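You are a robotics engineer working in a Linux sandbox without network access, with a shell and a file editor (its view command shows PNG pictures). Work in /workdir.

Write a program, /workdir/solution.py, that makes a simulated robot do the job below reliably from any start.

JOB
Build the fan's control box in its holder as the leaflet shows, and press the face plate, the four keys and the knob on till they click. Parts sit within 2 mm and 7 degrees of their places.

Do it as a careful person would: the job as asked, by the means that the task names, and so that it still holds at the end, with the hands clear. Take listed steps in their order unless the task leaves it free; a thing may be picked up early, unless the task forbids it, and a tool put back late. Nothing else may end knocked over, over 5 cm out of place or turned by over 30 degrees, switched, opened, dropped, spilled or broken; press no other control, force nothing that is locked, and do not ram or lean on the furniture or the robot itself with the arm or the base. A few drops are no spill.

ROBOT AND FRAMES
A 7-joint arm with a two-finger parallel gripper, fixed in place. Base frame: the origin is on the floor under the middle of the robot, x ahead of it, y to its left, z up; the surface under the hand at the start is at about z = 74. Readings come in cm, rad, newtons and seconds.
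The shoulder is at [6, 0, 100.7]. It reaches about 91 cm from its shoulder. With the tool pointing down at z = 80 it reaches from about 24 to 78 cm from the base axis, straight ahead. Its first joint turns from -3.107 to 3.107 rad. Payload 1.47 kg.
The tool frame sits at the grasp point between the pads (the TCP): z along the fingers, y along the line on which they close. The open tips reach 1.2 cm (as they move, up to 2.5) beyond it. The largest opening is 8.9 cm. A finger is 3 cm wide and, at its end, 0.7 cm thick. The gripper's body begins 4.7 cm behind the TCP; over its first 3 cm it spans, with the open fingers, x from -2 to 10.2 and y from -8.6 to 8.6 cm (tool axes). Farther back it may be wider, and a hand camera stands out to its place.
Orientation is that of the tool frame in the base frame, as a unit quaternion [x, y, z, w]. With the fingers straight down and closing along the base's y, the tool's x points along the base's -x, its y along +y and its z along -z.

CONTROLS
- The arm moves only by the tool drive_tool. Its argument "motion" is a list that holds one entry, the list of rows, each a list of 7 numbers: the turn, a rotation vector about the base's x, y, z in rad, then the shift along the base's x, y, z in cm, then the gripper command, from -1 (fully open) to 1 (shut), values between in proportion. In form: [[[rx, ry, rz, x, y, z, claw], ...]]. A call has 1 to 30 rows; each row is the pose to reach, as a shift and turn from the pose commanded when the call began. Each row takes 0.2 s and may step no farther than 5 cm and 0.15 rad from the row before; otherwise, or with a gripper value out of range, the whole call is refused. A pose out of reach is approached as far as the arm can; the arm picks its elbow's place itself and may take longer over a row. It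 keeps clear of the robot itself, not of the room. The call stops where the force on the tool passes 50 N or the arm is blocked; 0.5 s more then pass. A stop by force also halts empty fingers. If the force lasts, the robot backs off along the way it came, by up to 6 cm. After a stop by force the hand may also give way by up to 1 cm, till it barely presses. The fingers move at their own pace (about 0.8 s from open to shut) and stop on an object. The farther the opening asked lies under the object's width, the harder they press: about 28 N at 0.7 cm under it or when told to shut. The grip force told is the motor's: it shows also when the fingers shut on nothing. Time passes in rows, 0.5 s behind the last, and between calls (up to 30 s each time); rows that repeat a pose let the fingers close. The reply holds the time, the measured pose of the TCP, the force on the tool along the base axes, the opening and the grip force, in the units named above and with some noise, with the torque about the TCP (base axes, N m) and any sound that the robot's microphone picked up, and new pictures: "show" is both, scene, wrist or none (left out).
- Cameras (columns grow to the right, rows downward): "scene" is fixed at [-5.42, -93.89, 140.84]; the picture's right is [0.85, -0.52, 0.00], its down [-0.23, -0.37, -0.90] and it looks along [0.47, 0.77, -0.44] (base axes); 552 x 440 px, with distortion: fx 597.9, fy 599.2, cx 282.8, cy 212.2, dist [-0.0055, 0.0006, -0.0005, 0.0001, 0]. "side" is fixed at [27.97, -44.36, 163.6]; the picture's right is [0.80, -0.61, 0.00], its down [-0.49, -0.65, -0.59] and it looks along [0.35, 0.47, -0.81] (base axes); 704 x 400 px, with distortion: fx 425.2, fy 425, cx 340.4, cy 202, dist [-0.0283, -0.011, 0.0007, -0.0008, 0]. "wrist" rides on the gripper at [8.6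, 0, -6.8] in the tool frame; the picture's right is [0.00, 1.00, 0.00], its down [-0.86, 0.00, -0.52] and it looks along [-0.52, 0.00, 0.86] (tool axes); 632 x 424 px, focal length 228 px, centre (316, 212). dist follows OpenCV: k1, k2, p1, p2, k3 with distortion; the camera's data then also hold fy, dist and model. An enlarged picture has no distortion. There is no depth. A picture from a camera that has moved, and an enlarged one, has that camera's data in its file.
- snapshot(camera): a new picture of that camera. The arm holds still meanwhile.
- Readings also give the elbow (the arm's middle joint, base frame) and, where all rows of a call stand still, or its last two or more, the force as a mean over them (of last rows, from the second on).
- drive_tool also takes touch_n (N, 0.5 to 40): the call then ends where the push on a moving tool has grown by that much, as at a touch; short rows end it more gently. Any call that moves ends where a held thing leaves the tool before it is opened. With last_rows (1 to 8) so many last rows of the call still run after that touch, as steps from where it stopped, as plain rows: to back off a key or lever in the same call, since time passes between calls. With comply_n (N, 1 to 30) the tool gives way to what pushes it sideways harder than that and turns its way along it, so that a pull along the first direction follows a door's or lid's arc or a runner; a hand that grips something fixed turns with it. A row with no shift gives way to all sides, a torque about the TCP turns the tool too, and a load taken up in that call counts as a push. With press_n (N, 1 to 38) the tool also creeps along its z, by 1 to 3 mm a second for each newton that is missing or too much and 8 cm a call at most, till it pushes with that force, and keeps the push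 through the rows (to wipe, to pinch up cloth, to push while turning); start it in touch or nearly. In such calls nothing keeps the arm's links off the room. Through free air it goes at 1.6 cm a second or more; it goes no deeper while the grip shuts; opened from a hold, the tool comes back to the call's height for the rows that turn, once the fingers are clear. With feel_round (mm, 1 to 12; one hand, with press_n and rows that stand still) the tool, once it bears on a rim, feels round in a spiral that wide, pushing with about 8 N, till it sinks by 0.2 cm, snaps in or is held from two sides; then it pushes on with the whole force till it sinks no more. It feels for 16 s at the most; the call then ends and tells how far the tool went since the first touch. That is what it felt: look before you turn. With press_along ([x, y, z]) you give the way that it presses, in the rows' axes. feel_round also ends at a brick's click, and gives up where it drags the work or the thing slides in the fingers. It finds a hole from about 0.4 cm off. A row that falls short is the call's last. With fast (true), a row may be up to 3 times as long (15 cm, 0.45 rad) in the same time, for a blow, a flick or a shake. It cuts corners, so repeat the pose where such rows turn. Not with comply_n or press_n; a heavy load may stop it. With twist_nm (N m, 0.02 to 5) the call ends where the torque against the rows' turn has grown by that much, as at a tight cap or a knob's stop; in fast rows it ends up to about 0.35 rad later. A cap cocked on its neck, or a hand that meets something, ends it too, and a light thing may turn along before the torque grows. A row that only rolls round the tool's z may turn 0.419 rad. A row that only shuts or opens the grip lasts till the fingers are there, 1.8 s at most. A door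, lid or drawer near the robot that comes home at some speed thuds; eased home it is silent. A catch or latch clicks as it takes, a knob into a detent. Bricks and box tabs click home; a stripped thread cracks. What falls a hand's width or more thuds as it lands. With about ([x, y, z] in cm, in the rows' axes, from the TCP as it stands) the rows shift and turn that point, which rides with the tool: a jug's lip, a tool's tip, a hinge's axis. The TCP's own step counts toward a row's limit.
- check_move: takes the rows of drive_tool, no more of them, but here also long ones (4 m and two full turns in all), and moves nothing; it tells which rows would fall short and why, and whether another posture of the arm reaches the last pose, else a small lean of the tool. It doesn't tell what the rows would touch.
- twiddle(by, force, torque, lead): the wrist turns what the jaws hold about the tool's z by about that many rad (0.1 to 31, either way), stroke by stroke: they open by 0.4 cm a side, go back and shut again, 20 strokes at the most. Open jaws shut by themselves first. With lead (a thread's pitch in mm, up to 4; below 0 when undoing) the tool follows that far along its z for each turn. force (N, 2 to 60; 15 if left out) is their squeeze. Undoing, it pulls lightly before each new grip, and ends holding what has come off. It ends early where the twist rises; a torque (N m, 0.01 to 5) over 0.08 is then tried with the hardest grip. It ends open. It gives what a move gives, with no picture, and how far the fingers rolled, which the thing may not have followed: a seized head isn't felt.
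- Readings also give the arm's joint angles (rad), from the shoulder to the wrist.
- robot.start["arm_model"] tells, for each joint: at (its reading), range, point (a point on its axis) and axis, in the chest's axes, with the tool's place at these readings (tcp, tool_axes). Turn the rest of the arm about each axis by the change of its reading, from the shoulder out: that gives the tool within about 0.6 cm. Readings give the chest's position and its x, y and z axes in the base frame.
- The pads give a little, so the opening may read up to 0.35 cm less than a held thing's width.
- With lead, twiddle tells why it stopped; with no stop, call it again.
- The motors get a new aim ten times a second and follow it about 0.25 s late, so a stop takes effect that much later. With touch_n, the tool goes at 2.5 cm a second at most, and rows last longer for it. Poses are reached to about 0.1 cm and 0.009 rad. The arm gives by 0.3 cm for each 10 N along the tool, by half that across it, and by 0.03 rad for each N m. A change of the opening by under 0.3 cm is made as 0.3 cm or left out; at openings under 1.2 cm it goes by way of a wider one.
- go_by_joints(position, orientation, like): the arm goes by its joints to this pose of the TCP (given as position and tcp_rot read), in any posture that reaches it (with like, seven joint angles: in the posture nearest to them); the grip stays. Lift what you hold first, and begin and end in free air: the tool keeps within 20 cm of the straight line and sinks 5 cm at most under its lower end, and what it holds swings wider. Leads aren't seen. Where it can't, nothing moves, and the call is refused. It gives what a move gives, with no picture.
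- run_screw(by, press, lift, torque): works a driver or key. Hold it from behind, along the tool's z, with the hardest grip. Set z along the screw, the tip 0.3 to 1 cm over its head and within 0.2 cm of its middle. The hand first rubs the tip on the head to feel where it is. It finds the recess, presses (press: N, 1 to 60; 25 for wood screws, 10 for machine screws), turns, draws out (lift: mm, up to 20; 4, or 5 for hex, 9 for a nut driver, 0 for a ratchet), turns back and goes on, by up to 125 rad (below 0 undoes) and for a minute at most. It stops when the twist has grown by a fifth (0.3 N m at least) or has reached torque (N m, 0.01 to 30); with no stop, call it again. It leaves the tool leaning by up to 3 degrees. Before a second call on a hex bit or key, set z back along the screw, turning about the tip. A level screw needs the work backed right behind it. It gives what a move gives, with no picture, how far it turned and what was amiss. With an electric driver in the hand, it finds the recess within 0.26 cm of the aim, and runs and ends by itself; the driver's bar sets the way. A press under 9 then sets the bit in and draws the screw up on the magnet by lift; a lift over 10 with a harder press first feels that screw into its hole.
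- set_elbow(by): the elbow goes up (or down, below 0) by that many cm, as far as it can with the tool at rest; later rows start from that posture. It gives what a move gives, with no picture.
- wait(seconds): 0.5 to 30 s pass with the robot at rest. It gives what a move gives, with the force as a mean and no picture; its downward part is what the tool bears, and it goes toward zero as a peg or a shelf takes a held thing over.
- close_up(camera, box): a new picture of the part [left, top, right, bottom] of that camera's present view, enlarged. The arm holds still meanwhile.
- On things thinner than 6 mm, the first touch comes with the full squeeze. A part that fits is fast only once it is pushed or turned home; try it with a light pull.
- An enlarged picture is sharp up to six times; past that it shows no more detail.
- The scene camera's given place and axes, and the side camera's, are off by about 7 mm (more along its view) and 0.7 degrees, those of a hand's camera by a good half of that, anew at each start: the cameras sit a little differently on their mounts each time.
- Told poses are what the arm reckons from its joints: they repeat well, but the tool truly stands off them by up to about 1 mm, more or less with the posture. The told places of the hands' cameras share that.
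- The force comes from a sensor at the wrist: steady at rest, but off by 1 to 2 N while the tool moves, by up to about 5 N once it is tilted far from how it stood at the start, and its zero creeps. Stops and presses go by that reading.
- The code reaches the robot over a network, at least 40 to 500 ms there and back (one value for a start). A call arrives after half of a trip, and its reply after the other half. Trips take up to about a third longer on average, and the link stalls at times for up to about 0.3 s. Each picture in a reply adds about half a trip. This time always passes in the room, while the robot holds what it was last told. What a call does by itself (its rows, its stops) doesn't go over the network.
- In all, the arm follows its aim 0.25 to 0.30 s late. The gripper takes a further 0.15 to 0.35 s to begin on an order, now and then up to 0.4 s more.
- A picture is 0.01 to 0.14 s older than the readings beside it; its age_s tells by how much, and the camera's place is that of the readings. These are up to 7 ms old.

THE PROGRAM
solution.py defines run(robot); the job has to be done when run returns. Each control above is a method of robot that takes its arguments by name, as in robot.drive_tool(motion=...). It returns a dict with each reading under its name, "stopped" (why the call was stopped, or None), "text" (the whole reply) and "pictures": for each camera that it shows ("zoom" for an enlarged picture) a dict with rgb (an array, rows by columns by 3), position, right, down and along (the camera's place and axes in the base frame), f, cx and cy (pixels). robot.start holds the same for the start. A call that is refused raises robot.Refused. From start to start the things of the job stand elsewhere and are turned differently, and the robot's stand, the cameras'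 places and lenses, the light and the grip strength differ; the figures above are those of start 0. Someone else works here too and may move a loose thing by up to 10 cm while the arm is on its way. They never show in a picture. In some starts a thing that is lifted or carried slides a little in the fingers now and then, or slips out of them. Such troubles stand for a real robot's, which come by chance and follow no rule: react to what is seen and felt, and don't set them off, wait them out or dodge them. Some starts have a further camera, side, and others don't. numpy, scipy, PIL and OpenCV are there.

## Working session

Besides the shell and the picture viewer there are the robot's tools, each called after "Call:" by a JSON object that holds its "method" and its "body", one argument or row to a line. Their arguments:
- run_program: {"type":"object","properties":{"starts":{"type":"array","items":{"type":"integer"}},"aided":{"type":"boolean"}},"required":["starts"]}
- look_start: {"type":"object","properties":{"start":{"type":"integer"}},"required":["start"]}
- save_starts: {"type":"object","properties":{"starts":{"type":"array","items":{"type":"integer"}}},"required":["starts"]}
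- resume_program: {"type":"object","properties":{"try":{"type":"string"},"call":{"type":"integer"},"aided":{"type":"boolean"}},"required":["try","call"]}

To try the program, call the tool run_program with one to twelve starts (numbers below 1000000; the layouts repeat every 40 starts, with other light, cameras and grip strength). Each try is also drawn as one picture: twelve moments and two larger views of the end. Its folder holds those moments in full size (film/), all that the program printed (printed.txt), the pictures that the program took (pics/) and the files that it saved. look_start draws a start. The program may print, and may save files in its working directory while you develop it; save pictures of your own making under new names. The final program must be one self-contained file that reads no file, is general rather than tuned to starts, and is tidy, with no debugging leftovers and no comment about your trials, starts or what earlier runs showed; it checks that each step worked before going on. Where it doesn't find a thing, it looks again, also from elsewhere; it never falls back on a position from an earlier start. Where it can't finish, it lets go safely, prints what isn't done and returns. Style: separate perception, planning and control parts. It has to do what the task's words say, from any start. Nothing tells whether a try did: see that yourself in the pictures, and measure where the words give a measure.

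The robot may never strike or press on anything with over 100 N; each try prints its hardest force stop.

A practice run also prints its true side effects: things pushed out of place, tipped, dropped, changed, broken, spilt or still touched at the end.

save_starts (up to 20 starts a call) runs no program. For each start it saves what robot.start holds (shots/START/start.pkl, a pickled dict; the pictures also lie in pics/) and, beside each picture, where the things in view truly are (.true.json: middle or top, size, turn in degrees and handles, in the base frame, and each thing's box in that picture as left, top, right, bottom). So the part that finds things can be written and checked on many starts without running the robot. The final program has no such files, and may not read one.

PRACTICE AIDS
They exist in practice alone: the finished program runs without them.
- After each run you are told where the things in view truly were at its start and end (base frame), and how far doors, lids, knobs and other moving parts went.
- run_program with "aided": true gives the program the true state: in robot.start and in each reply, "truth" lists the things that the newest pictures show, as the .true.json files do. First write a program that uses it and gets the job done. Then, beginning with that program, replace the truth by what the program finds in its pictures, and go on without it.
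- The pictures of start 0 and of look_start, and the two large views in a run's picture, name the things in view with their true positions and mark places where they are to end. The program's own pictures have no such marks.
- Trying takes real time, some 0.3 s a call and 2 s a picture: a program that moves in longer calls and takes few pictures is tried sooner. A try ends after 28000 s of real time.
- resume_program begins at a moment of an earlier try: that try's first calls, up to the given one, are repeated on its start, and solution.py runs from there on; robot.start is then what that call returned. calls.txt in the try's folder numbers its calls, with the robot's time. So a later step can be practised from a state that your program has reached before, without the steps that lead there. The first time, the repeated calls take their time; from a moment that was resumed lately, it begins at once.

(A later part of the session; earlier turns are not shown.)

```bash
cd /workdir && cat src/60_job.py
```

```text
# ======================================================================================
# The job
# ======================================================================================

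TABLE_Z = 74.0      # about; the close views of the holder correct it
# Where to try a part that doesn't go in, in the tool's x and y: first along the pads, where the hold is least sure.
INSERT_OFFSETS = ((0, 0), (0.2, 0), (-0.2, 0), (0, 0.17), (0, -0.17), (0.18, 0.17), (-0.18, -0.17), (0.18, -0.17),
                  (-0.18, 0.17))
SURE = 0.64         # the strength of a fit from which on a thing counts as recognised
PLAY = 0.4          # how far the box can shift in its holder, at the most
NARROW = 0.6        # the opening with which the fingers hide least


class Worker:
    """Gets the hand about among the things on the table."""

    def __init__(self, robot):
        self.arm = Arm(robot)
        self.eyes = Eyes(robot, self.arm)
        self.scene = Scene(TABLE_Z)
        self.load = None        # the thing in the hand
        self.hold = None        # its pose in the tool frame

    def follow_route(self, goal):
        bulk = hand_shape(round(self.arm.gap, 1)).body[::3]
        if self.load:
            bulk = np.concatenate([bulk, apply(self.hold, self.load.shape.corners)])
        *way, _ = plan_route(self.scene, self.arm.pose, goal, bulk, self.load)
        if not self.arm.move(*way, step=2.5 if self.load else 3.8):
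            raise Setback('the arm was stopped on its way')
        if way[-1][2, 3] - goal[2, 3] > 0.01 and self.arm.feel_to(goal, 5, 0.5):
            self.arm.move(way[-1])
            raise Setback('something is in the way')

    def unwind(self):
        with suppress(FellShort):
            self.follow_route(home(self.arm.pose))
        self.arm.unwind(home(self.arm.pose))

    def travel(self, goal):
        """Takes the hand over everything to the goal.  The last leg, downward, is by feel."""
        if self.arm.wound and not self.load:
            self.unwind()
        try:
            self.follow_route(goal)
        except FellShort:
            self.unwind()
            self.follow_route(goal)


class Finder(Worker):
    """Finds the things on the table, and finds them again when they have moved."""

    def __init__(self, robot):
        super().__init__(robot)
        self.table = None       # the table's colour

    def overview(self):
        """Wide pictures of the whole table."""
        views = []
        way = 1 if self.arm.pose[1, 3] < 0 else -1
        for radius, bearings in ((42, (-42, -10, 22, 54)), (68, (52, 30, 8, -14, -36))):
            for angle in np.array(bearings[::way]) * DEG:
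                self.travel(overlook(self.scene, radius, angle, 28))
                views.append(self.eyes.wide())
        return views

    def views_round(self, point):
        """Wide pictures of the table round a point."""
        views = []
        for aside in (-9, 0, 9):
            radius = np.clip(level_distance(point, SHOULDER) - abs(aside) / 2, 40, 68)
            self.travel(overlook(self.scene, radius, bearing(point) + aside / radius, 24))
            views.append(self.eyes.wide())
        return views

    def calibrate(self, guess):
        """Finds the holder exactly, and with it how the camera sits and how high the table is."""
        holder = Thing('holder', 'wood')
        views, poses = [], []
        spot = guess[:3, 3]
        for twist, lean, height, back in ((0, 12, 24, 0), (-90, 12, 24, 0), (0, 0, 18, -8), (90, 12, 24, 0),
                                          (0, 35, 25, 7)):
            eye = spot + height * UP - back * outward(spot)
            self.travel(camera_pose(eye, bearing(spot) + np.pi + twist * DEG, lean * DEG))
            view = self.eyes.zoom(apply(guess, holder.shape.corners), 2.0)
            fit = sight_holder(view, guess)
            if fit.support > 0.7:
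                views.append(view)
                poses.append(fit.pose)
        if len(views) < 3:
            return None
        fingers = []
        for gap in (4.4, NARROW):
            self.arm.open_to(gap)
            fingers.append(self.eyes.zoom(apply(self.arm.pose, corners((-1.6, -3.6, -1.5), (1.6, 3.6, 2.5)))))
        mount, fit = calibrate(views, poses, fingers)
        if fit.support < 0.65:
            return None
        pose = fit.pose
        self.eyes.mount, self.scene.table_z = mount, pose[2, 3]
        if pose[:3, 1] @ outward(spot) < 0:
            pose = pose @ turn(z=np.pi)
        holder.pose, holder.exact = pose, True
        return holder

    def look_at(self, points, margin, asides=(0,)):
        """An enlarged picture of some points, from above them or from the first of the asides that will do."""
        spot = points.mean(0)
        above = np.r_[spot[:2], self.scene.table_z + 18.5 + 0.3 * np.linalg.norm(np.ptp(points, axis=0))]
        eyes = [above + aside - back * outward(spot) for back in (0, 4, 8, 14) for aside in asides]
        self.travel(plan_look(self.scene, spot, eyes, self.arm.gap))
        return self.eyes.zoom(points, margin)

    def study(self, thing, guess, span=3.0):
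        """Looks from three sides for the thing in any pose near a place.  Tells how surely it is there, from 0 to 1."""
        thing.pose, thing.exact, thing.racked = None, False, False
        spot, floor = apply(guess, thing.shape.middle), self.scene.table_z
        spot[2] = floor + 1.2
        points = apply(shift(*spot) @ turn(z=yaw_of(guess)), corners(-thing.shape.size / 2, thing.shape.size / 2))
        views, maps = [], []
        for angle in np.array([180, 60, -60]) * DEG:
            views.append(self.look_at(points, span + 1.2, [6.5 * turn(z=bearing(spot) + angle)[:3, 0]]))
            maps.append(evidence(views[-1], thing, self.scene.standing(), self.table))
            outlines = Outlines(thing.shape, views, maps, spot, span, floor)
            if not len(outlines.centres):
                return 0.0
        fit = recognise_fallen(thing, outlines, self.scene)
        if not fit or fit.strength < 0.45 or not colour_fits(thing, fit.pose, views[0], tints(views[0], self.table)):
            return 0.0
        thing.pose = thing.shape.on(fit.pose, max(thing.shape.bottom(fit.pose), floor))
        thing.exact, thing.doubtful = True, fit.strength < SURE
        if thing.kind in RIVETS:
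            self.tell_way_up(thing)
        return fit.strength

    def tell_way_up(self, thing):
        """Looks at both faces of a contact or the rail to see at which edge its rivets are."""
        if thing.pose[2, 2] < -0.7:
            thing.pose = thing.shape.flipped(thing.pose)
        facing, seen = thing.pose[:3, 1] * (1, 1, 0), 0.0
        for side in (1, -1):
            with suppress(Setback):
                view = self.look_at(thing.corners, 1.0, [side * 14 * facing, side * 10 * facing])
                seen += rivet_evidence(thing, view, self.scene.hiding(thing))
        if seen < -0.12:
            thing.pose = thing.shape.flipped(thing.pose)

    def inspect(self, thing, guess, span=1.0):
        """Takes a close look for the thing the right way up at a place.  Tells how surely it is there, from 0 to 1."""
        thing.pose, thing.exact, thing.racked = None, False, False
        rough = replace(thing, pose=guess)
        view = self.look_at(rough.corners, span + 0.7)
        guesses = [pose for height in self.scene.rest_heights(thing)
                   for pose in turned_guesses(thing, thing.shape.laid(UP, rough.centre, height, yaw_of(guess)))]
        fit = recognise(thing, guesses, view, self.scene.hiding(rough), span, tints(view, self.table))
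        if fit is None:
            return 0.0
        sure = 0.5 if thing.kind in FIXTURES else 0.78 if self.scene.touching(replace(thing, pose=fit.pose)) else 0.65
        if fit.support > sure and fit.strength > 0.5 and self.scene.possible(thing, fit.pose):
            thing.pose, thing.exact, thing.doubtful = fit.pose, True, False
            return fit.strength
        return 0.0 if thing.kind in FIXTURES else self.study(thing, fit.pose, 1.5)

    def find(self, thing, guesses, look):
        """Looks at one guessed place after another till it is sure of the thing; else takes the likeliest."""
        found = []
        for guess in guesses:
            with suppress(Setback):
                if sureness := look(thing, guess):
                    misled = sum(level_distance(pose[:3, 3], thing.pose[:3, 3]) < 1.5 for pose in thing.lost_at)
                    found.append((sureness - 0.08 * misled, thing.pose, thing.doubtful))
                    if found[-1][0] > SURE:
                        break
        _, thing.pose, thing.doubtful = max(found, key=lambda entry: entry[0], default=(0, None, False))
        thing.exact = bool(found)
        return thing.exact

    def find_racks(self, survey):
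        """Finds the two racks, and the contacts and the rail that stand in one of them."""
        rack, spare = Thing('contact rack', 'wood'), Thing('spare rack', 'wood')
        places = [pose for _, pose in survey.patches('rack', 1.3, 19, 2.8, 2)]
        metal = survey.layer('orange', 2.0) + survey.layer('yellow', 2.0)
        places.sort(key=lambda pose: -metal[survey.footprint(rack.shape, pose, 0)].mean())
        for thing, guess in zip((rack, spare), places):
            self.scene.things.append(thing)
            if not self.inspect(thing, guess, 1.5):
                thing.pose = guess
            survey.claim(thing.shape, thing.pose, 0.6)
        if rack.pose is None:
            raise Stuck('the rack of the contacts was not found')
        copper = survey.layer('orange', 2.0) - survey.layer('yellow', 2.0)
        if (copper * apply(inv(rack.pose), survey.grid)[..., 0])[survey.footprint(rack.shape, rack.pose, 0)].sum() > 0:
            rack.pose = rack.pose @ turn(z=np.pi)
        for part in Thing('contact', 'orange'), Thing('rail', 'yellow'):
            for slot in self.scene.free_slots(part):
                self.scene.things.append(replace(part, pose=slot, exact=True, racked=True))

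    def take_stock(self, parts):
        """Finds the leaflet, the holder, the racks and the parts."""
        self.arm.unwind(home(self.arm.pose))
        self.arm.open_to(NARROW)
        views = self.overview()
        self.table = table_colour(views)
        survey = Survey(views, self.table, self.scene.table_z)
        leaflet = Thing('leaflet', 'paper', survey.leaflet())
        self.scene.things.append(leaflet)
        holder = next(filter(None, map(self.calibrate, survey.candidates(Thing('holder', 'wood')))), None)
        if holder is None:
            raise Stuck('the holder was not found')
        self.scene.things.append(holder)
        for view in views:
            view.mount = self.eyes.mount
        leaflet.pose = Survey(views, self.table, self.scene.table_z).leaflet()
        survey = Survey(views, self.table, self.scene.table_z, leaflet.pose)
        self.scene.top = survey.top
        survey.claim(holder.shape, holder.pose, 0.0)
        self.find_racks(survey)
        for thing in sorted(parts, key=lambda thing: -np.prod(thing.shape.size[:2])):
            self.scene.things.append(thing)
            if self.find(thing, survey.candidates(thing), self.inspect):
                survey.claim(thing.shape, thing.pose)
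        block, bar = Thing('block', 'wood'), self.scene.the('bar')
        self.scene.things.append(block)
        raised = bar.exact and bar.shape.bottom(bar.pose) > self.scene.table_z + 0.6
        if not self.find(block, survey.candidates(block), self.inspect) and raised:
            block.pose = block.shape.laid(UP, bar.centre, self.scene.table_z, yaw_of(bar.pose))
        if any(thing.pose is None for thing in parts):
            self.search(views, holder.centre)

    def look_again(self, thing):
        """Makes sure of a thing that may have moved or toppled.  Tells whether it is still about there."""
        guess = thing.pose
        plain = tilt_of(guess) < 2 * DEG and thing.kind not in RIVETS     # these show only from the side
        return plain and self.inspect(thing, guess) or self.study(thing, guess)

    def recheck(self, views, near):
        """Takes a close look at those loose things near a point that wide pictures don't show where they were."""
        for thing in self.scene.loose():
            if thing.pose is not None and not thing.racked and level_distance(thing.centre, near) < 14 + thing.radius:
                if assess(thing.shape, thing.pose, views, self.scene.hiding(thing)).strength < 0.55:
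                    self.look_again(thing)

    def leads(self, thing, survey, near):
        """Where a missing thing may be: where it was last, on the open table, or on and among the others."""
        yield from thing.lost_at[-1:]
        tried = []
        for in_the_open in (True, False):
            survey.free = survey.top.copy()
            for other in self.scene.standing(thing):
                if in_the_open or other.tint == thing.tint or other.kind == 'leaflet':
                    survey.claim(other.shape, other.pose, None if in_the_open and other.kind != 'leaflet' else 0.4)
            for pose in survey.fallen(thing, near, 0.5 * in_the_open):
                if all(level_distance(pose[:3, 3], other[:3, 3]) > 1.5 for other in tried):
                    tried.append(pose)
                    yield pose

    def search(self, views, near):
        """Looks for the missing things, with the help of wide pictures."""
        survey = Survey(views, self.table, self.scene.table_z, self.scene.the('leaflet').pose)
        things = sorted(self.scene.loose(), key=lambda thing: -thing.radius)
        if any(thing.pose is None for thing in things):
            for thing in things:
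                if thing.doubtful and thing.pose is not None:
                    thing.lose(thing.pose)
        for thing in things:
            if thing.pose is None:
                slots = [slot for slot in self.scene.free_slots(thing)
                         if any(level_distance(slot[:3, 3], pose[:3, 3]) < 10 for pose in thing.lost_at)]
                if not self.find(thing, slots, self.inspect):
                    self.find(thing, self.leads(thing, survey, near), self.study)


class Handler(Finder):
    """Picks parts up and sets them down."""

    def __init__(self, robot):
        super().__init__(robot)
        self.grasp = None       # how the load is held

    def look_over(self, thing, goal):
        """Two pictures of the thing with the hand turned as for the grasp.  Tells whether it is still there."""
        high, near = plan_look_over(self.scene, thing, goal, self.arm.gap)
        self.travel(high)
        others = self.scene.hiding(thing)
        above = self.eyes.zoom(thing.corners, 0.8)
        rough = scan(thing.visible, [thing.pose], [above], 0.2 if thing.racked else 0.35, others, 0.05)[0]
        fit = refine(thing.visible, rough, [above], FLAT, others)
        if fit.support < 0.45:
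            return False
        thing.pose = fit.pose
        self.travel(near)
        fit = pinpoint(thing, [above, self.eyes.zoom(thing.corners, 0.8)], others, self.scene.rest_heights(thing))
        thing.pose = fit.pose
        return fit.support > 0.4

    def lower_round(self, thing, grasp):
        """Brings the open fingers down round the thing.  Tells whether they got there."""
        goal = thing.pose @ grasp.tool
        self.arm.move(lifted(goal, self.arm.pose[2, 3] - goal[2, 3]))
        shut, opened = (apply(goal, hand_shape(round(gap, 1)).body)[:, 2].min() for gap in (grasp.width, self.arm.gap))
        if shut > self.scene.table_z + 0.12:
            return not self.arm.feel_to(goal, 3) or self.arm.pose[2, 3] < goal[2, 3] + 0.25
        # A flat thing leaves no room for error, so the table is felt for.
        if self.arm.feel_to(lifted(goal, 0.5), 3):
            return False
        if self.arm.feel_to(lifted(goal, -0.6), 2, 0.1):
            self.arm.move(lifted(self.arm.pose, opened - shut + 0.04))
        return abs(self.arm.pose[2, 3] - goal[2, 3]) < 0.3

    def pick(self, thing, grasp):
        self.arm.open_to(grasp.opening)
        goal = thing.pose @ grasp.tool
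        reached = self.look_over(thing, goal) and self.lower_round(thing, grasp)
        if reached:
            self.arm.shut()
        if not reached or not 0.6 * thing.shape.size.min() < self.arm.gap < grasp.width + 0.3:
            self.arm.open_to(grasp.opening)
            self.arm.move(lifted(self.arm.pose, 3), step=1.5)
            thing.lose(thing.pose)
            thing.missed_with += (goal,)
            raise Setback(f'the {thing.name} is not where it was')
        view = self.eyes.zoom(thing.corners, 0.8)
        around = [(shape, inv(view.tool) @ pose) for shape, pose in self.scene.hiding(thing)]
        expected = squared_up(thing, inv(view.tool) @ thing.pose, inv(grasp.tool))
        self.hold = refine(thing.visible, expected, [view.in_hand()], GRIPPED, around).pose
        thing.racked = False
        self.load, self.grasp, self.arm.held = thing, grasp, self.arm.gap
        self.arm.rise(1.2, 0.4)

    def check_hold(self, widely, *also):
        """Follows a slide of the load in the fingers, in a picture that also shows further points."""
        thing = self.load
        thing.pose = self.arm.pose @ self.hold
        view = self.eyes.zoom(np.concatenate([thing.corners, *also]), 2.5 if also else 1.5)
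        self.hold = follow_slide(thing.shape, self.hold, view, self.scene.hiding(thing), widely)
        thing.pose = self.arm.pose @ self.hold
        return view

    def release(self, spare):
        self.load.pose = self.load.right_way_up(self.arm.pose @ self.hold)
        self.load = None
        self.arm.open_to(self.arm.gap + spare)

    def set_down(self, near, suits=None):
        """Stands the load on free table near a point, if possible in a pose that suits what comes next."""
        thing, grasp = self.load, self.grasp
        spots = list(islice(plan_set_down(self.scene, thing, self.hold, grasp, near), 20 if suits else 1))
        if not spots:
            raise Stuck(f'there is no room to put the {thing.name} down')
        spot = next((spot for spot in spots if suits and suits(*self.scene.supposing(thing, thing.right_way_up(spot)))),
                    spots[0])
        self.scene.shunned.append(apply(spot, thing.shape.middle))
        self.travel(shift(z=2.0) @ spot @ inv(self.hold))
        self.check_hold(True)
        self.arm.move(shift(z=2.0) @ spot @ inv(self.hold))
        self.arm.feel_to(shift(z=-0.8) @ spot @ inv(self.hold), 2, 0.12)
        self.release(1.2)
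        thing.pose = resting(thing.pose, thing.shape, [self.scene.table_z])
        self.arm.move(lifted(self.arm.pose, max(3, np.ptp(thing.corners[:, 2]) + 1)), step=1.0)
        if not self.look_again(thing):
            raise Setback(f'the {thing.name} did not stay where it was put')
        self.scene.shunned.pop()

    def push(self, thing, gap, start, end):
        """Pushes a part along with the fingers."""
        self.arm.open_to(gap)
        self.travel(start)
        self.arm.feel_to(end, 8, 0.4)
        thing.pose = shift(*(self.arm.pose - start)[:3, 3]) @ thing.pose
        self.arm.move(shift(*(0.4 * unit((start - end)[:3, 3]))) @ self.arm.pose)
        self.arm.rise(3)
        self.arm.open_to(NARROW)
        if not self.study(thing, thing.pose):
            raise Setback(f'the {thing.name} did not go where it was pushed')

    def rearrange(self, thing, step):
        """Rights a part, or moves it or what is in its way, so that it can be grasped for its step."""
        now = turns_left(thing, face_of(thing.pose))
        for turns in range(now + 1):
            if grasp := plan_any_grasp(self.scene, thing, turns):
                self.pick(thing, grasp)
                self.set_down(thing.centre, lambda scene, moved: plan_any_grasp(scene, moved, turns - 1) if turns
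                              else plan_grasp(scene, moved, step))
                return
        stroke = plan_push(self.scene, thing)
        for other in self.scene.neighbours(thing):
            grasp = plan_any_grasp(self.scene, other, turns_left(other, face_of(other.pose)))
            if grasp and (not stroke or plan_any_grasp(self.scene.supposing(other, None)[0], thing, now)):
                self.pick(other, grasp)
                self.set_down(other.centre + 15 * unit(other.centre - thing.centre))
                return
        if not stroke:
            raise Stuck(f'the {thing.name} cannot be grasped where it lies')
        self.push(thing, *stroke)


class Builder(Handler):
    """Puts the parts into the box."""

    def seat(self, step):
        return self.scene.the(step.base).pose @ step.seat

    def locate_base(self, step, view, part):
        """Measures anew where the thing that takes the part is, unless the part hides it."""
        if step.kind == 'plate':
            return
        base = self.scene.the(step.base)
        others = [(other.shape, other.pose) for other in self.scene.standing(base) if other.built_in or other is part]
        rough = scan(base.shape, [base.pose], [view], 0.25, others, 0.04)[0]
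        fit = refine(base.shape, rough, [view], FLAT, others, 0.1)
        if fit.support > 0.4 and level_distance(fit.pose[:3, 3], self.scene.the('holder').centre) < PLAY:
            base.pose = fit.pose

    def insert(self, step):
        """Lines the load up over its seat and lets it down into it by feel."""
        thing, across = self.load, self.scene.the(step.base).pose[:3, 1]

        def goal(height):
            return shift(z=height) @ self.seat(step) @ turn(z=self.grasp.seat_turn) @ inv(self.hold)

        high = goal(self.scene.table_z + CRUISE + 0.5 - self.seat(step)[2, 3])
        # The hold is checked beside the holder, where the camera has plain table behind the load.
        beyond = across @ (self.arm.pose - high)[:3, 3] > 0 and across @ high[:3, 0] < 0.5
        self.travel(shift(*((7 if beyond and reachable(shift(*(7 * across)) @ high) else -7) * across)) @ high)
        view = self.check_hold(True)
        if assess(thing.shape, thing.pose, [view], self.scene.hiding(thing)).support < 0.15:
            raise Setback(f'the {thing.name} is not in the hand as it should be')
        self.travel(goal(step.entry + 0.6))
        for offset in INSERT_OFFSETS:
            self.locate_base(step, self.check_hold(False, apply(self.seat(step), thing.shape.corners)), thing)
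            points, aside = apply(self.hold, thing.shape.corners), shift(*offset)
            for _ in range(2):
                self.arm.move(goal(step.entry + 0.3) @ aside)
                if np.abs(apply(self.arm.pose, points) - apply(goal(0) @ aside, points))[:, :2].max() < 0.07:
                    break
            self.arm.feel_to(goal(-0.35) @ aside, 6, 0.15)
            if self.arm.pose[2, 3] - goal(0)[2, 3] < (step.entry + 0.2 if step.kind == 'knob' else 0.35):
                self.release(0.6)
                self.arm.rise(step.entry + 3)
                return
            self.arm.move(goal(step.entry + 0.6), step=1.0)
        raise Setback(f'the {thing.name} does not go in')

    def press(self, step, thing):
        """Presses a part with the shut fingers, harder and harder, till it clicks."""
        self.arm.shut()
        spot, yaw = ((-0.6, 2.1), 0) if step.kind == 'plate' else ((0, 0), -np.pi / 2)
        goal = self.seat(step) @ shift(*spot, thing.shape.size[2] + tip_reach(0)) @ turn(z=yaw) @ TOOL_DOWN
        self.travel(shift(z=1.4 if step.kind == 'knob' else 0.8) @ goal)
        heard = self.arm.snaps
        for force in (12, 24, 34, 40):
            # The arm gives outward under a push from below, so the stroke leans inward.
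            self.arm.feel_to(shift(*(-3.2 * (UP + 0.1 * outward(goal[:3, 3])))) @ goal, force, 0.15)
            self.arm.move(shift(z=0.5) @ goal, step=1.5)
            if self.arm.snaps > heard:
                self.arm.rise(3)
                return
        raise Stuck(f'the {thing.name} did not click')

    def in_seat(self, step, thing, slack):
        """Whether two pictures out of three, from different sides, show the thing in its seat or up to slack above."""
        base = self.scene.the(step.base)
        within = inv(base.pose) @ thing.pose
        aside = 9 * self.arm.pose[:3, 1]
        votes = []
        for asides in (None, [0], [aside, -aside]):
            view = self.look_at(thing.corners, 2.5, asides) if asides else self.eyes.zoom(thing.corners, 2.5)
            self.locate_base(step, view, thing)
            thing.pose = base.pose @ within
            off = offset_seen(thing, view, self.scene.hiding(thing), slack)
            # The plate may have drawn the case along, unseen.
            votes.append(off is not None and np.linalg.norm(off) < (PLAY if step.kind == 'plate' else 0.21))
            if votes.count(votes[-1]) == 2:
                break
        if votes[-1]:
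            thing.pose = shift(*off) @ thing.pose
        return votes[-1]

    def advance(self, step, parts):
        """Does the next thing towards a step.  Tells whether the step is done."""
        thing, grasp = next(((thing, grasp) for thing in parts if (grasp := plan_grasp(self.scene, thing, step))),
                            (parts[0], None))
        if grasp is None:
            self.rearrange(thing, step)
            return False
        self.pick(thing, grasp)
        heard = self.arm.snaps
        try:
            self.insert(step)
        except Slipped:
            if level_distance((self.arm.pose @ self.hold)[:3, 3], self.seat(step)[:3, 3]) > 0.5:
                raise
            self.load = None
        thing.pose = self.seat(step) @ turn(z=grasp.seat_turn)
        loose = step.snaps and self.arm.snaps == heard
        if not self.in_seat(step, thing, step.entry if loose else 0.0):
            thing.lose(thing.pose)
            raise Setback(f'the {thing.name} is not in its place')
        thing.built_in = True
        if loose:
            self.press(step, thing)
        return True

    def build_in(self, step):
        """Does one step of the leaflet; after a setback it looks round and tries again."""
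        parts = [thing for thing in self.scene.loose() if (thing.kind, thing.tint) == (step.kind, step.tint)]
        upset, trouble = None, 'it took too many tries'
        for _ in range(20):
            try:
                if self.load:
                    self.set_down(self.arm.pose[:3, 3])
                if upset is not None:
                    self.arm.open_to(NARROW)
                    views = self.views_round(upset)
                    self.recheck(views, upset)
                    self.search(views, upset)
                if all(thing.pose is None for thing in parts):
                    self.arm.open_to(NARROW)
                    self.search(self.overview(), self.seat(step)[:3, 3] if upset is None else upset)
                upset, known = None, [thing for thing in parts if thing.pose is not None]
                if not known:
                    raise Stuck(f'the {parts[0].name} was not found')
                if self.advance(step, known):
                    return
            except Setback as setback:
                upset, trouble = self.arm.pose[:3, 3] if upset is None else upset, str(setback)
                if self.load and not self.arm.held:
                    self.load.lose(self.arm.pose @ self.hold)
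                    self.load = None
        raise Stuck(trouble)

    def withdraw(self):
        """Puts down whatever is held and takes the hand away."""
        with suppress(Stuck, Setback):
            if self.load:
                self.set_down(self.arm.pose[:3, 3])
        self.follow_route(home(self.arm.pose))


def run(robot):
    builder, steps = Builder(robot), leaflet_steps()
    try:
        builder.take_stock([Thing(step.kind, step.tint) for step in steps if step.kind not in RACKED])
        while steps:
            builder.build_in(steps[0])
            steps.pop(0)
    except (Stuck, Setback, robot.Refused) as trouble:
        print(f'Stopped, as {trouble}.  Not built in:', ', '.join(Thing(step.kind, step.tint).name for step in steps))
    with suppress(Stuck, Setback, robot.Refused):
        builder.withdraw()
```

```bash
cd /workdir && ls runs/040_start28/pics | tail -30; cat dev/build.sh; cat dev/pics.py
```

```text
466_zoom.json
466_zoom.png
469_zoom.json
469_zoom.png
475_zoom.json
475_zoom.png
478_zoom.json
478_zoom.png
489_zoom.json
489_zoom.png
492_zoom.json
492_zoom.png
503_wrist.json
503_wrist.png
505_wrist.json
505_wrist.png
507_wrist.json
507_wrist.png
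509_zoom.json
509_zoom.png
511_zoom.json
511_zoom.png
513_zoom.json
513_zoom.png
515_zoom.json
515_zoom.png
517_zoom.json
517_zoom.png
521_zoom.json
521_zoom.png
#!/bin/bash
# build.sh [dbg [STOP_AFTER|- [state.pkl]]]
cd /workdir; cat src/*.py > dev/sol.py; cp dev/sol.py solution.py
if [ "$1" == dbg ]; then cat dev/debug.py >> solution.py
  if [ -n "$2" ] && [ "$2" != - ]; then echo "STOP_AFTER = $2" >> solution.py; fi
  if [ -n "$3" ]; then python3 -c "
import sys,zlib,base64,pickle; b=open('$3','rb').read(); print('RESUME =',base64.b64encode(zlib.compress(b))); print('resume at call',pickle.loads(b)['call'],file=sys.stderr)" >> solution.py; fi
fi
python3 -m py_compile solution.py
"""pics.py cols scale RUN:call,call ... -> v/m.png (pictures by call number)"""
from show import *
ims=[]; k=float(sys.argv[2])
for a in sys.argv[3:]:
    r,cs=a.split(':')
    for c in cs.split(','):
        im=cv2.resize(getview(rundir(r),int(c),np.eye(4),.6,np.eye(4)).rgb,(int(632*k),int(424*k)),interpolation=cv2.INTER_AREA)
        cv2.putText(im,f'{r}:{c}',(3,14),0,.45,(255,255,0),1); ims.append(im)
sheet(ims,int(sys.argv[1]))
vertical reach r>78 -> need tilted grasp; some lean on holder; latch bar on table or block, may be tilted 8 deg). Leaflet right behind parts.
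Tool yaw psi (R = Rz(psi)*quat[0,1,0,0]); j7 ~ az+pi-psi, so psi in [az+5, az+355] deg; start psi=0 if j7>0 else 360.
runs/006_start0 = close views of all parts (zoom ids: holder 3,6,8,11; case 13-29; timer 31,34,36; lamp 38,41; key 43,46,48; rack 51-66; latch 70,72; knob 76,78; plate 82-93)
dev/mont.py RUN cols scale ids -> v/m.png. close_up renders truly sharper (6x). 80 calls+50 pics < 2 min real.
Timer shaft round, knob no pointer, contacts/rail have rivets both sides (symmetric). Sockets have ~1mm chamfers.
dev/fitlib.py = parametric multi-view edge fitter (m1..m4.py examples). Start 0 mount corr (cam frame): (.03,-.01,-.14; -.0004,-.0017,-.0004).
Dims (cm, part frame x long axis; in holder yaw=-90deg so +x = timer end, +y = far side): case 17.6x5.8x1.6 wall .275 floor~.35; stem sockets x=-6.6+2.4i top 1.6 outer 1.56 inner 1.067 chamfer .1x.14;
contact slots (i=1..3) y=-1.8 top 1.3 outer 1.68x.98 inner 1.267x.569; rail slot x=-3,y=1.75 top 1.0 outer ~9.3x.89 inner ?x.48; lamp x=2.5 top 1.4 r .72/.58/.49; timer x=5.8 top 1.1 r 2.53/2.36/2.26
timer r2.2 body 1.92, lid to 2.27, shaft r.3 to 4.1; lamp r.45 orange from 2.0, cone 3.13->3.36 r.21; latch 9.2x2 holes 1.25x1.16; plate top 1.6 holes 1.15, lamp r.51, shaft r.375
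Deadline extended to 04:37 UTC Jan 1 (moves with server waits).
```

```bash
cd /workdir && python3 dev/pics.py 3 0.7 040_start28:451,453,455,457,459,461,463,465,468 && cat dev/tplan.py && cat dev/debug.py && ls shots | head -50
```

```text
from sol import *
import glob,json,sys,time
def truth(s):
    n={}
    for f in glob.glob(f'../shots/{s}/pics/*.true.json'):
        for t in json.load(open(f))['things']: n[(t['name'],tuple(t['centre']))]=t
    return list(n.values())
def scene_of(s):
    sc=Scene(74); T=truth(s)
    for t in T:
        n=t['name']; k=next(k for k in ('stem','case','lamp','bar','rail','contact','timer','plate','key') if k in n)
        tint={'stem':'black','case':'cream','lamp':'orange','bar':'steel','rail':'yellow','contact':'orange','timer':'metal','plate':'grey'}.get(k) or n.split()[0]
        z=t['foot_top_z'][0]; sc.things.append(Thing(k,tint,place(*t['centre'][:2],74 if z<74.2 else z,t['yaw']*DEG),True))
    r=sc.the('rail').pose[:2,3]; h=r-(2.5,-30.3)
    for k,d,yaw in (('holder',(0,0),-90),('contact rack',(2.5,-25.5),-90),('spare rack',(-4,-25),-90),('block',(11.5,-8.7),-90),('leaflet',(23,1.5),-90)):
        sc.things.append(Thing(k,'wood',place(*(h+d),74,yaw*DEG),True))
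    return sc
if __name__=='__main__':
  for s in map(int,sys.argv[1:]):
    sc=scene_of(s); out=[]; t0=time.time()
    for st in leaflet_steps():
        ps=[t for t in sc.standing() if (t.kind,t.tint)==(st.kind,st.tint) and not t.built_in]
        if not ps: continue
        gs=[(t,plan_grasp(sc,t,st)) for t in ps]; t,g=next((x for x in gs if x[1]),gs[0])
        if not g:
            g=plan_any_grasp(sc,t); r=np.hypot(*(t.pose[:2,3]-SHOULDER[:2]))
            if g:
                sp=next(plan_set_down(sc,t,inv(g.tool),t.centre,g.opening),None)
                out.append(f'{t.name} r{r:.0f} lean{np.linalg.norm(lean_and_roll(g.tool)[0])/DEG:.0f} w{g.width:.1f}'+('' if sp is not None else ' NOSPOT'))
            else: out.append(f'**{t.name} r{r:.0f} at {t.pose[:2,3]} rel.yaw {wrap(yaw_of(t.pose)-bearing(t.centre),np.pi)/DEG:.0f} NONE**')
        t.pose=sc.the(st.base).pose@st.seat; t.built_in=True
    print(s,'; '.join(out),f'{time.time()-t0:.0f}s')


# ---------------------------------------------------------------- development hooks
import os, sys, time, traceback, pickle, base64, zlib
_LOG = open('log.txt', 'w')
_N = dict(call=0, pic=0)
def L(*a):
    print(f'[{_N["call"]}]', *a, file=_LOG); _LOG.flush()
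def P(p):
    if abs(p[2, 2]) < 0.75 or p[2, 2] < 0: return f'({p[0,3]:.2f},{p[1,3]:.2f},{p[2,3]:.2f}| up{np.round(p[2,:3], 2)} z{np.round(p[:3,2], 2)})'
    r = rotation_of(p @ turn(z=-yaw_of(p))) / DEG
    return f'({p[0,3]:.3f},{p[1,3]:.3f},{p[2,3]:.3f}|{yaw_of(p)/DEG:.2f}' + (f' t{r[0]:.1f},{r[1]:.1f})' if np.abs(r).max() > .05 else ')')
def PH(p):
    return P(TOOL_DOWN @ p)
def _kind(shape):
    return next((k for k, s in [*SHAPES.items(), *RACKED.items()] if s is shape), 'hand')
class _Proxy:
    def __init__(s, r): s._r = r; s.start = r.start; s.Refused = r.Refused
    def __getattr__(s, n):
        f = getattr(s._r, n)
        def g(**k):
            _N['call'] += 1
            r = f(**k)
            _N['truth'] = r.get('truth') or _N.get('truth')
            if n in ('close_up', 'snapshot') and r.get('truth') and _N.get('job') and _N['job'].load:
                j = _N['job']; T = r['truth']; T = T['things'] if isinstance(T, dict) else T
                want = apply(j.arm.pose @ j.hold, j.load.shape.middle)
                t = min(T, key=lambda t: np.linalg.norm(np.array(t['centre']) - want), default=None)
                if t and np.linalg.norm(np.array(t['centre']) - want) < 2 and j.load.kind in t['name']:
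                    L('   TRUTH', t['name'], 'off(tool)', np.round(j.arm.pose[:3, :3].T @ (np.array(t['centre']) - want), 2), 'yaw', t['yaw'], 'tilt', t['tilt'])
            if n == 'go_by_joints': L('   UNWOUND', r['joint angles'])
            if n == 'drive_tool':
                if 'out of reach' in r['text']: L('   SHORT', r['joint angles'], [l for l in r['text'].splitlines() if 'out of reach' in l][0][:200])
                if r['stopped'] and 'touch' not in r['stopped'] and 'as much' not in r['stopped']: L('   STOP', r['text'][:900].replace('\n', ' | '))
                o = {a: b for a, b in k.items() if a != 'motion'}
                t = r['text']
                snd = [l for l in t.split('\n') if any(w in l.lower() for w in ('sound', 'click', 'thud', 'heard', 'micro'))]
                if o or r['stopped'] or snd or len(k['motion'][0]) <= 3:
                    L('   drive', len(k['motion'][0]), o or '', r['position'], r['tcp_rot'] if len(k['motion'][0]) == 3 else '', 'F', r['force'], 'gap', r['finger_gap'], (r['stopped'] or '')[:200], *snd)
            return r
        return g
_vi = View.__init__
def _vinit(s, picture, tool, gap, mount):
    _vi(s, picture, tool, gap, mount); s.id = _N['call']; s.gap = gap; s.tool0 = tool
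View.__init__ = _vinit
_FITS = []
_refine = refine
def refine(shape, pose, views, sigma, others=(), reach=0.15, expected=None, pivot=None):
    fit = _refine(shape, pose, views, sigma, others, reach, expected, pivot)
    hand = views[0].tool is not views[0].tool0
    _FITS.append(dict(n=len(_FITS), kind=_kind(shape), start=pose, pose=fit.pose, views=[(v.id, v.tool0, v.gap, v.mount) for v in views], hand=hand,
                      sigma=sigma, others=[(_kind(a), b) for a, b in others], reach=reach, expected=expected, support=fit.support, strength=fit.strength,
                      caller=sys._getframe(1).f_code.co_name))
    if _FITS[-1]['caller'] not in ('recognise', 'recognise_fallen', '<genexpr>', '<listcomp>', 'sight_holder', 'fingers'):
        L(f'  fit#{len(_FITS)-1} {_FITS[-1]["caller"]} {_kind(shape)} v{[v.id for v in views]}', (PH if hand else P)(fit.pose), f's{fit.support:.2f}/{fit.strength:.2f}')
    return fit
_recognise = recognise
def recognise(thing, *a, **k):
    fit = _recognise(thing, *a, **k)
    if fit is None: L('  recognise None', f'last #{len(_FITS)-1}'); return
    n = next(f['n'] for f in _FITS[::-1] if f['pose'] is fit.pose)
    L(f'  fit#{n} recognise {thing.name}', P(fit.pose), f's{fit.support:.2f}/{fit.strength:.2f}')
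    return fit
_fallen = recognise_fallen
def recognise_fallen(thing, outlines, scene):
    fit = _fallen(thing, outlines, scene)
    if fit is None: L('  fallen None', [v.id for v in outlines.views]); return
    _FITS.append(dict(_FITS[-1], n=len(_FITS), pose=fit.pose, views=[(v.id, v.tool0, v.gap, v.mount) for v in outlines.views], others=[(_kind(a), b) for a, b in scene.hiding(replace(thing, pose=fit.pose), thing)]))
    c = apply(fit.pose, thing.shape.middle); T = _N.get('truth') or []; T = T['things'] if isinstance(T, dict) else T
    t = min((t for t in T if thing.kind in t['name']), key=lambda t: np.linalg.norm(np.array(t['centre']) - c), default=None)
    L(f'  fit#{len(_FITS)-1} fallen {thing.name} c{np.round(c, 1)} up{np.round(fit.pose[2, :3], 2)} s{fit.strength:.2f}', t and f"true{np.round(np.array(t['centre']) - c, 1)} tilt {t['tilt']}")
    return fit
import random
_drive = Arm.drive
def _dropping(arm, poses, **options):
    if not arm.held or _N.get('drop') is None or options: return _drive(arm, poses, **options)
    if _N['drop'] >= len(poses) - 1:
        _N['drop'] -= len(poses); return _drive(arm, poses, **options)
    k, _N['drop'] = max(_N['drop'], 0), None
    rows = [[*rotation_of(p @ inv(arm.aim)), *(p[:3, 3] - arm.aim[:3, 3]), arm.claw if i < k else arm.claw_for(arm.held + 0.9)] for i, p in enumerate(poses[:k + 4])]
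    arm.held = None; arm.take(arm.robot.drive_tool(motion=[np.array(rows).tolist()])); L('   DROPPED', k, arm.reply['position'])
    raise Slipped('dropped on purpose')
Arm.drive = _dropping
_insert = Builder.insert
def insert(job, step):
    _N['drop'] = None
    if random.random() < globals().get('DROPS', {}).get(step.kind, 0) and _key(step) not in _N.setdefault('dropped', []):
        _N['drop'] = random.choice([0, 1, 2, 3, 4, 5, 6, 8, 10, 13, 16]); _N['dropped'].append(_key(step))
    return _insert(job, step)
Builder.insert = insert
_follow = follow_slide
def follow_slide(shape, hold, *a):
    r = _follow(shape, hold, *a)
    if r is not hold: L('   SLIDE', _kind(shape), np.round(apply(r, shape.middle) - apply(hold, shape.middle), 2), np.round(rotation_of(r @ inv(hold))[1] / DEG, 1))
    return r
_riv = rivet_evidence
def rivet_evidence(thing, view, others):
    r = _riv(thing, view, others); L('   RIVETS', thing.kind, view.id, np.round(thing.pose[2, :3], 1), round(r, 2)); return r
_sits = offset_seen
def offset_seen(thing, *a):
    r = _sits(thing, *a); L('   SEAT', thing.kind, r is not None and np.linalg.norm(r) < .21, np.round((_FITS[-1]['start'] - thing.pose)[:3, 3], 2), round(_FITS[-1]['support'], 2)); return r
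def _show(a):
    if isinstance(a, (Thing,)): return a.name
    if isinstance(a, Step): return f'{a.tint} {a.kind} x{a.seat[0,3]}'
    if isinstance(a, Fit): return f'fit#{next(f["n"] for f in _FITS[::-1] if f["pose"] is a.pose)} {P(a.pose)} s{a.support:.2f}/{a.strength:.2f}'
    if isinstance(a, Grasp): return f'grasp{P(a.tool @ inv(TOOL_DOWN))} w{a.width:.1f} o{a.opening:.1f}' + ('' if isinstance(a.up, tuple) else f' up{np.round(a.up, 1)} {a.flush}')
    if isinstance(a, np.ndarray) and a.shape == (4, 4): return P(a if a[2, 2] > 0 else a @ inv(TOOL_DOWN))
    if isinstance(a, (int, float, str, bool, np.bool_, type(None))): return str(a)
    return ''
def _wrap(cls, name):
    f = getattr(cls, name)
    def g(s, *a, **k):
        L(name, *map(_show, a)); _N['job'] = s
        try:
            r = f(s, *a, **k)
        except Exception as e:
            L(' !', name, type(e).__name__, e)
            if name == 'build_in' and isinstance(e, Stuck) and a[0].kind not in ('case', 'plate'):
                print('SKIP', a[0].kind, e)
                if s.load: s.set_down(s.arm.pose[:3, 3])
                _save(s, _STEPS.index(_key(a[0])) + 1)
                return
            raise
        if r is not None: L(' =', name, _show(r))
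        if name == 'calibrate': L('mount', np.round(s.eyes.mount[:3, 3], 3), np.round(rotation_of(s.eyes.mount), 4), 'table', s.scene.table_z)
        if name in ('build_in', 'take_stock'): _save(s, name == 'build_in' and _STEPS.index(_key(a[0])) + 1 or 0)
        return r
    setattr(cls, name, g)
def _key(step): return (step.kind, step.tint, round(step.seat[0, 3], 2))
_STEPS = [_key(s) for s in leaflet_steps()]
def _save(job, k):
    st = dict(k=k, call=_N['call'], mount=job.eyes.mount, table=job.table, z=job.scene.table_z, claw=job.arm.claw, top=job.scene.top.astype(bool),
              things=[dict(t.__dict__) for t in job.scene.things])
    pickle.dump(st, open(f'state{k:02d}.pkl', 'wb')); L('STATE', k, 'call', _N['call'], 'cpu', round(time.process_time()), 't', job.arm.reply['time'], 'MB', __import__('resource').getrusage(0).ru_maxrss // 1024)
    if k == globals().get('STOP_AFTER'): raise KeyboardInterrupt
_QUIET = ('__init__', 'travel', 'follow_route', 'seat', 'sight', 'check_hold', 'locate_base', 'look_at', 'advance', 'release', 'leads', 'views_round')
for _c in (Worker, Finder, Handler, Builder):
    for _n in [n for n, f in vars(_c).items() if callable(f) and n not in _QUIET and not isinstance(f, staticmethod)]: _wrap(_c, _n)
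_run = run
def run(robot):
    np.set_printoptions(suppress=True, linewidth=200)
    if globals().get('RESUME'):
        st = pickle.loads(zlib.decompress(base64.b64decode(RESUME))); _N['call'] = st['call']
        if 'wrist' not in (robot.start.get('pictures') or {}):
            robot.start['pictures'] = robot.snapshot(camera='wrist')['pictures']; _N['call'] += 1
        def take_stock(job, parts):
            job.scene.top = st.get('top', np.ones((len(Survey.XS), len(Survey.YS))))
            job.eyes.mount, job.table, job.scene.table_z, job.arm.claw = st['mount'], st['table'], st['z'], st['claw']
            job.scene.things = [Thing(**t) for t in st['things']]
            if 'EXPERIMENT' in globals(): EXPERIMENT(job); raise KeyboardInterrupt
        Builder.take_stock = take_stock
        bi = Builder.build_in
        Builder.build_in = lambda job, step: bi(job, step) if _STEPS.index(_key(step)) >= st['k'] else None
    try:
        _run(_Proxy(robot))
    except KeyboardInterrupt:
        pass
    except Exception:
        L(traceback.format_exc()); print(traceback.format_exc()[-100:])
    pickle.dump(_FITS, open('fits.pkl', 'wb'))
0
1
10
11
12
13
14
15
16
17
18
19
2
3
4
5
6
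7
8
9
```

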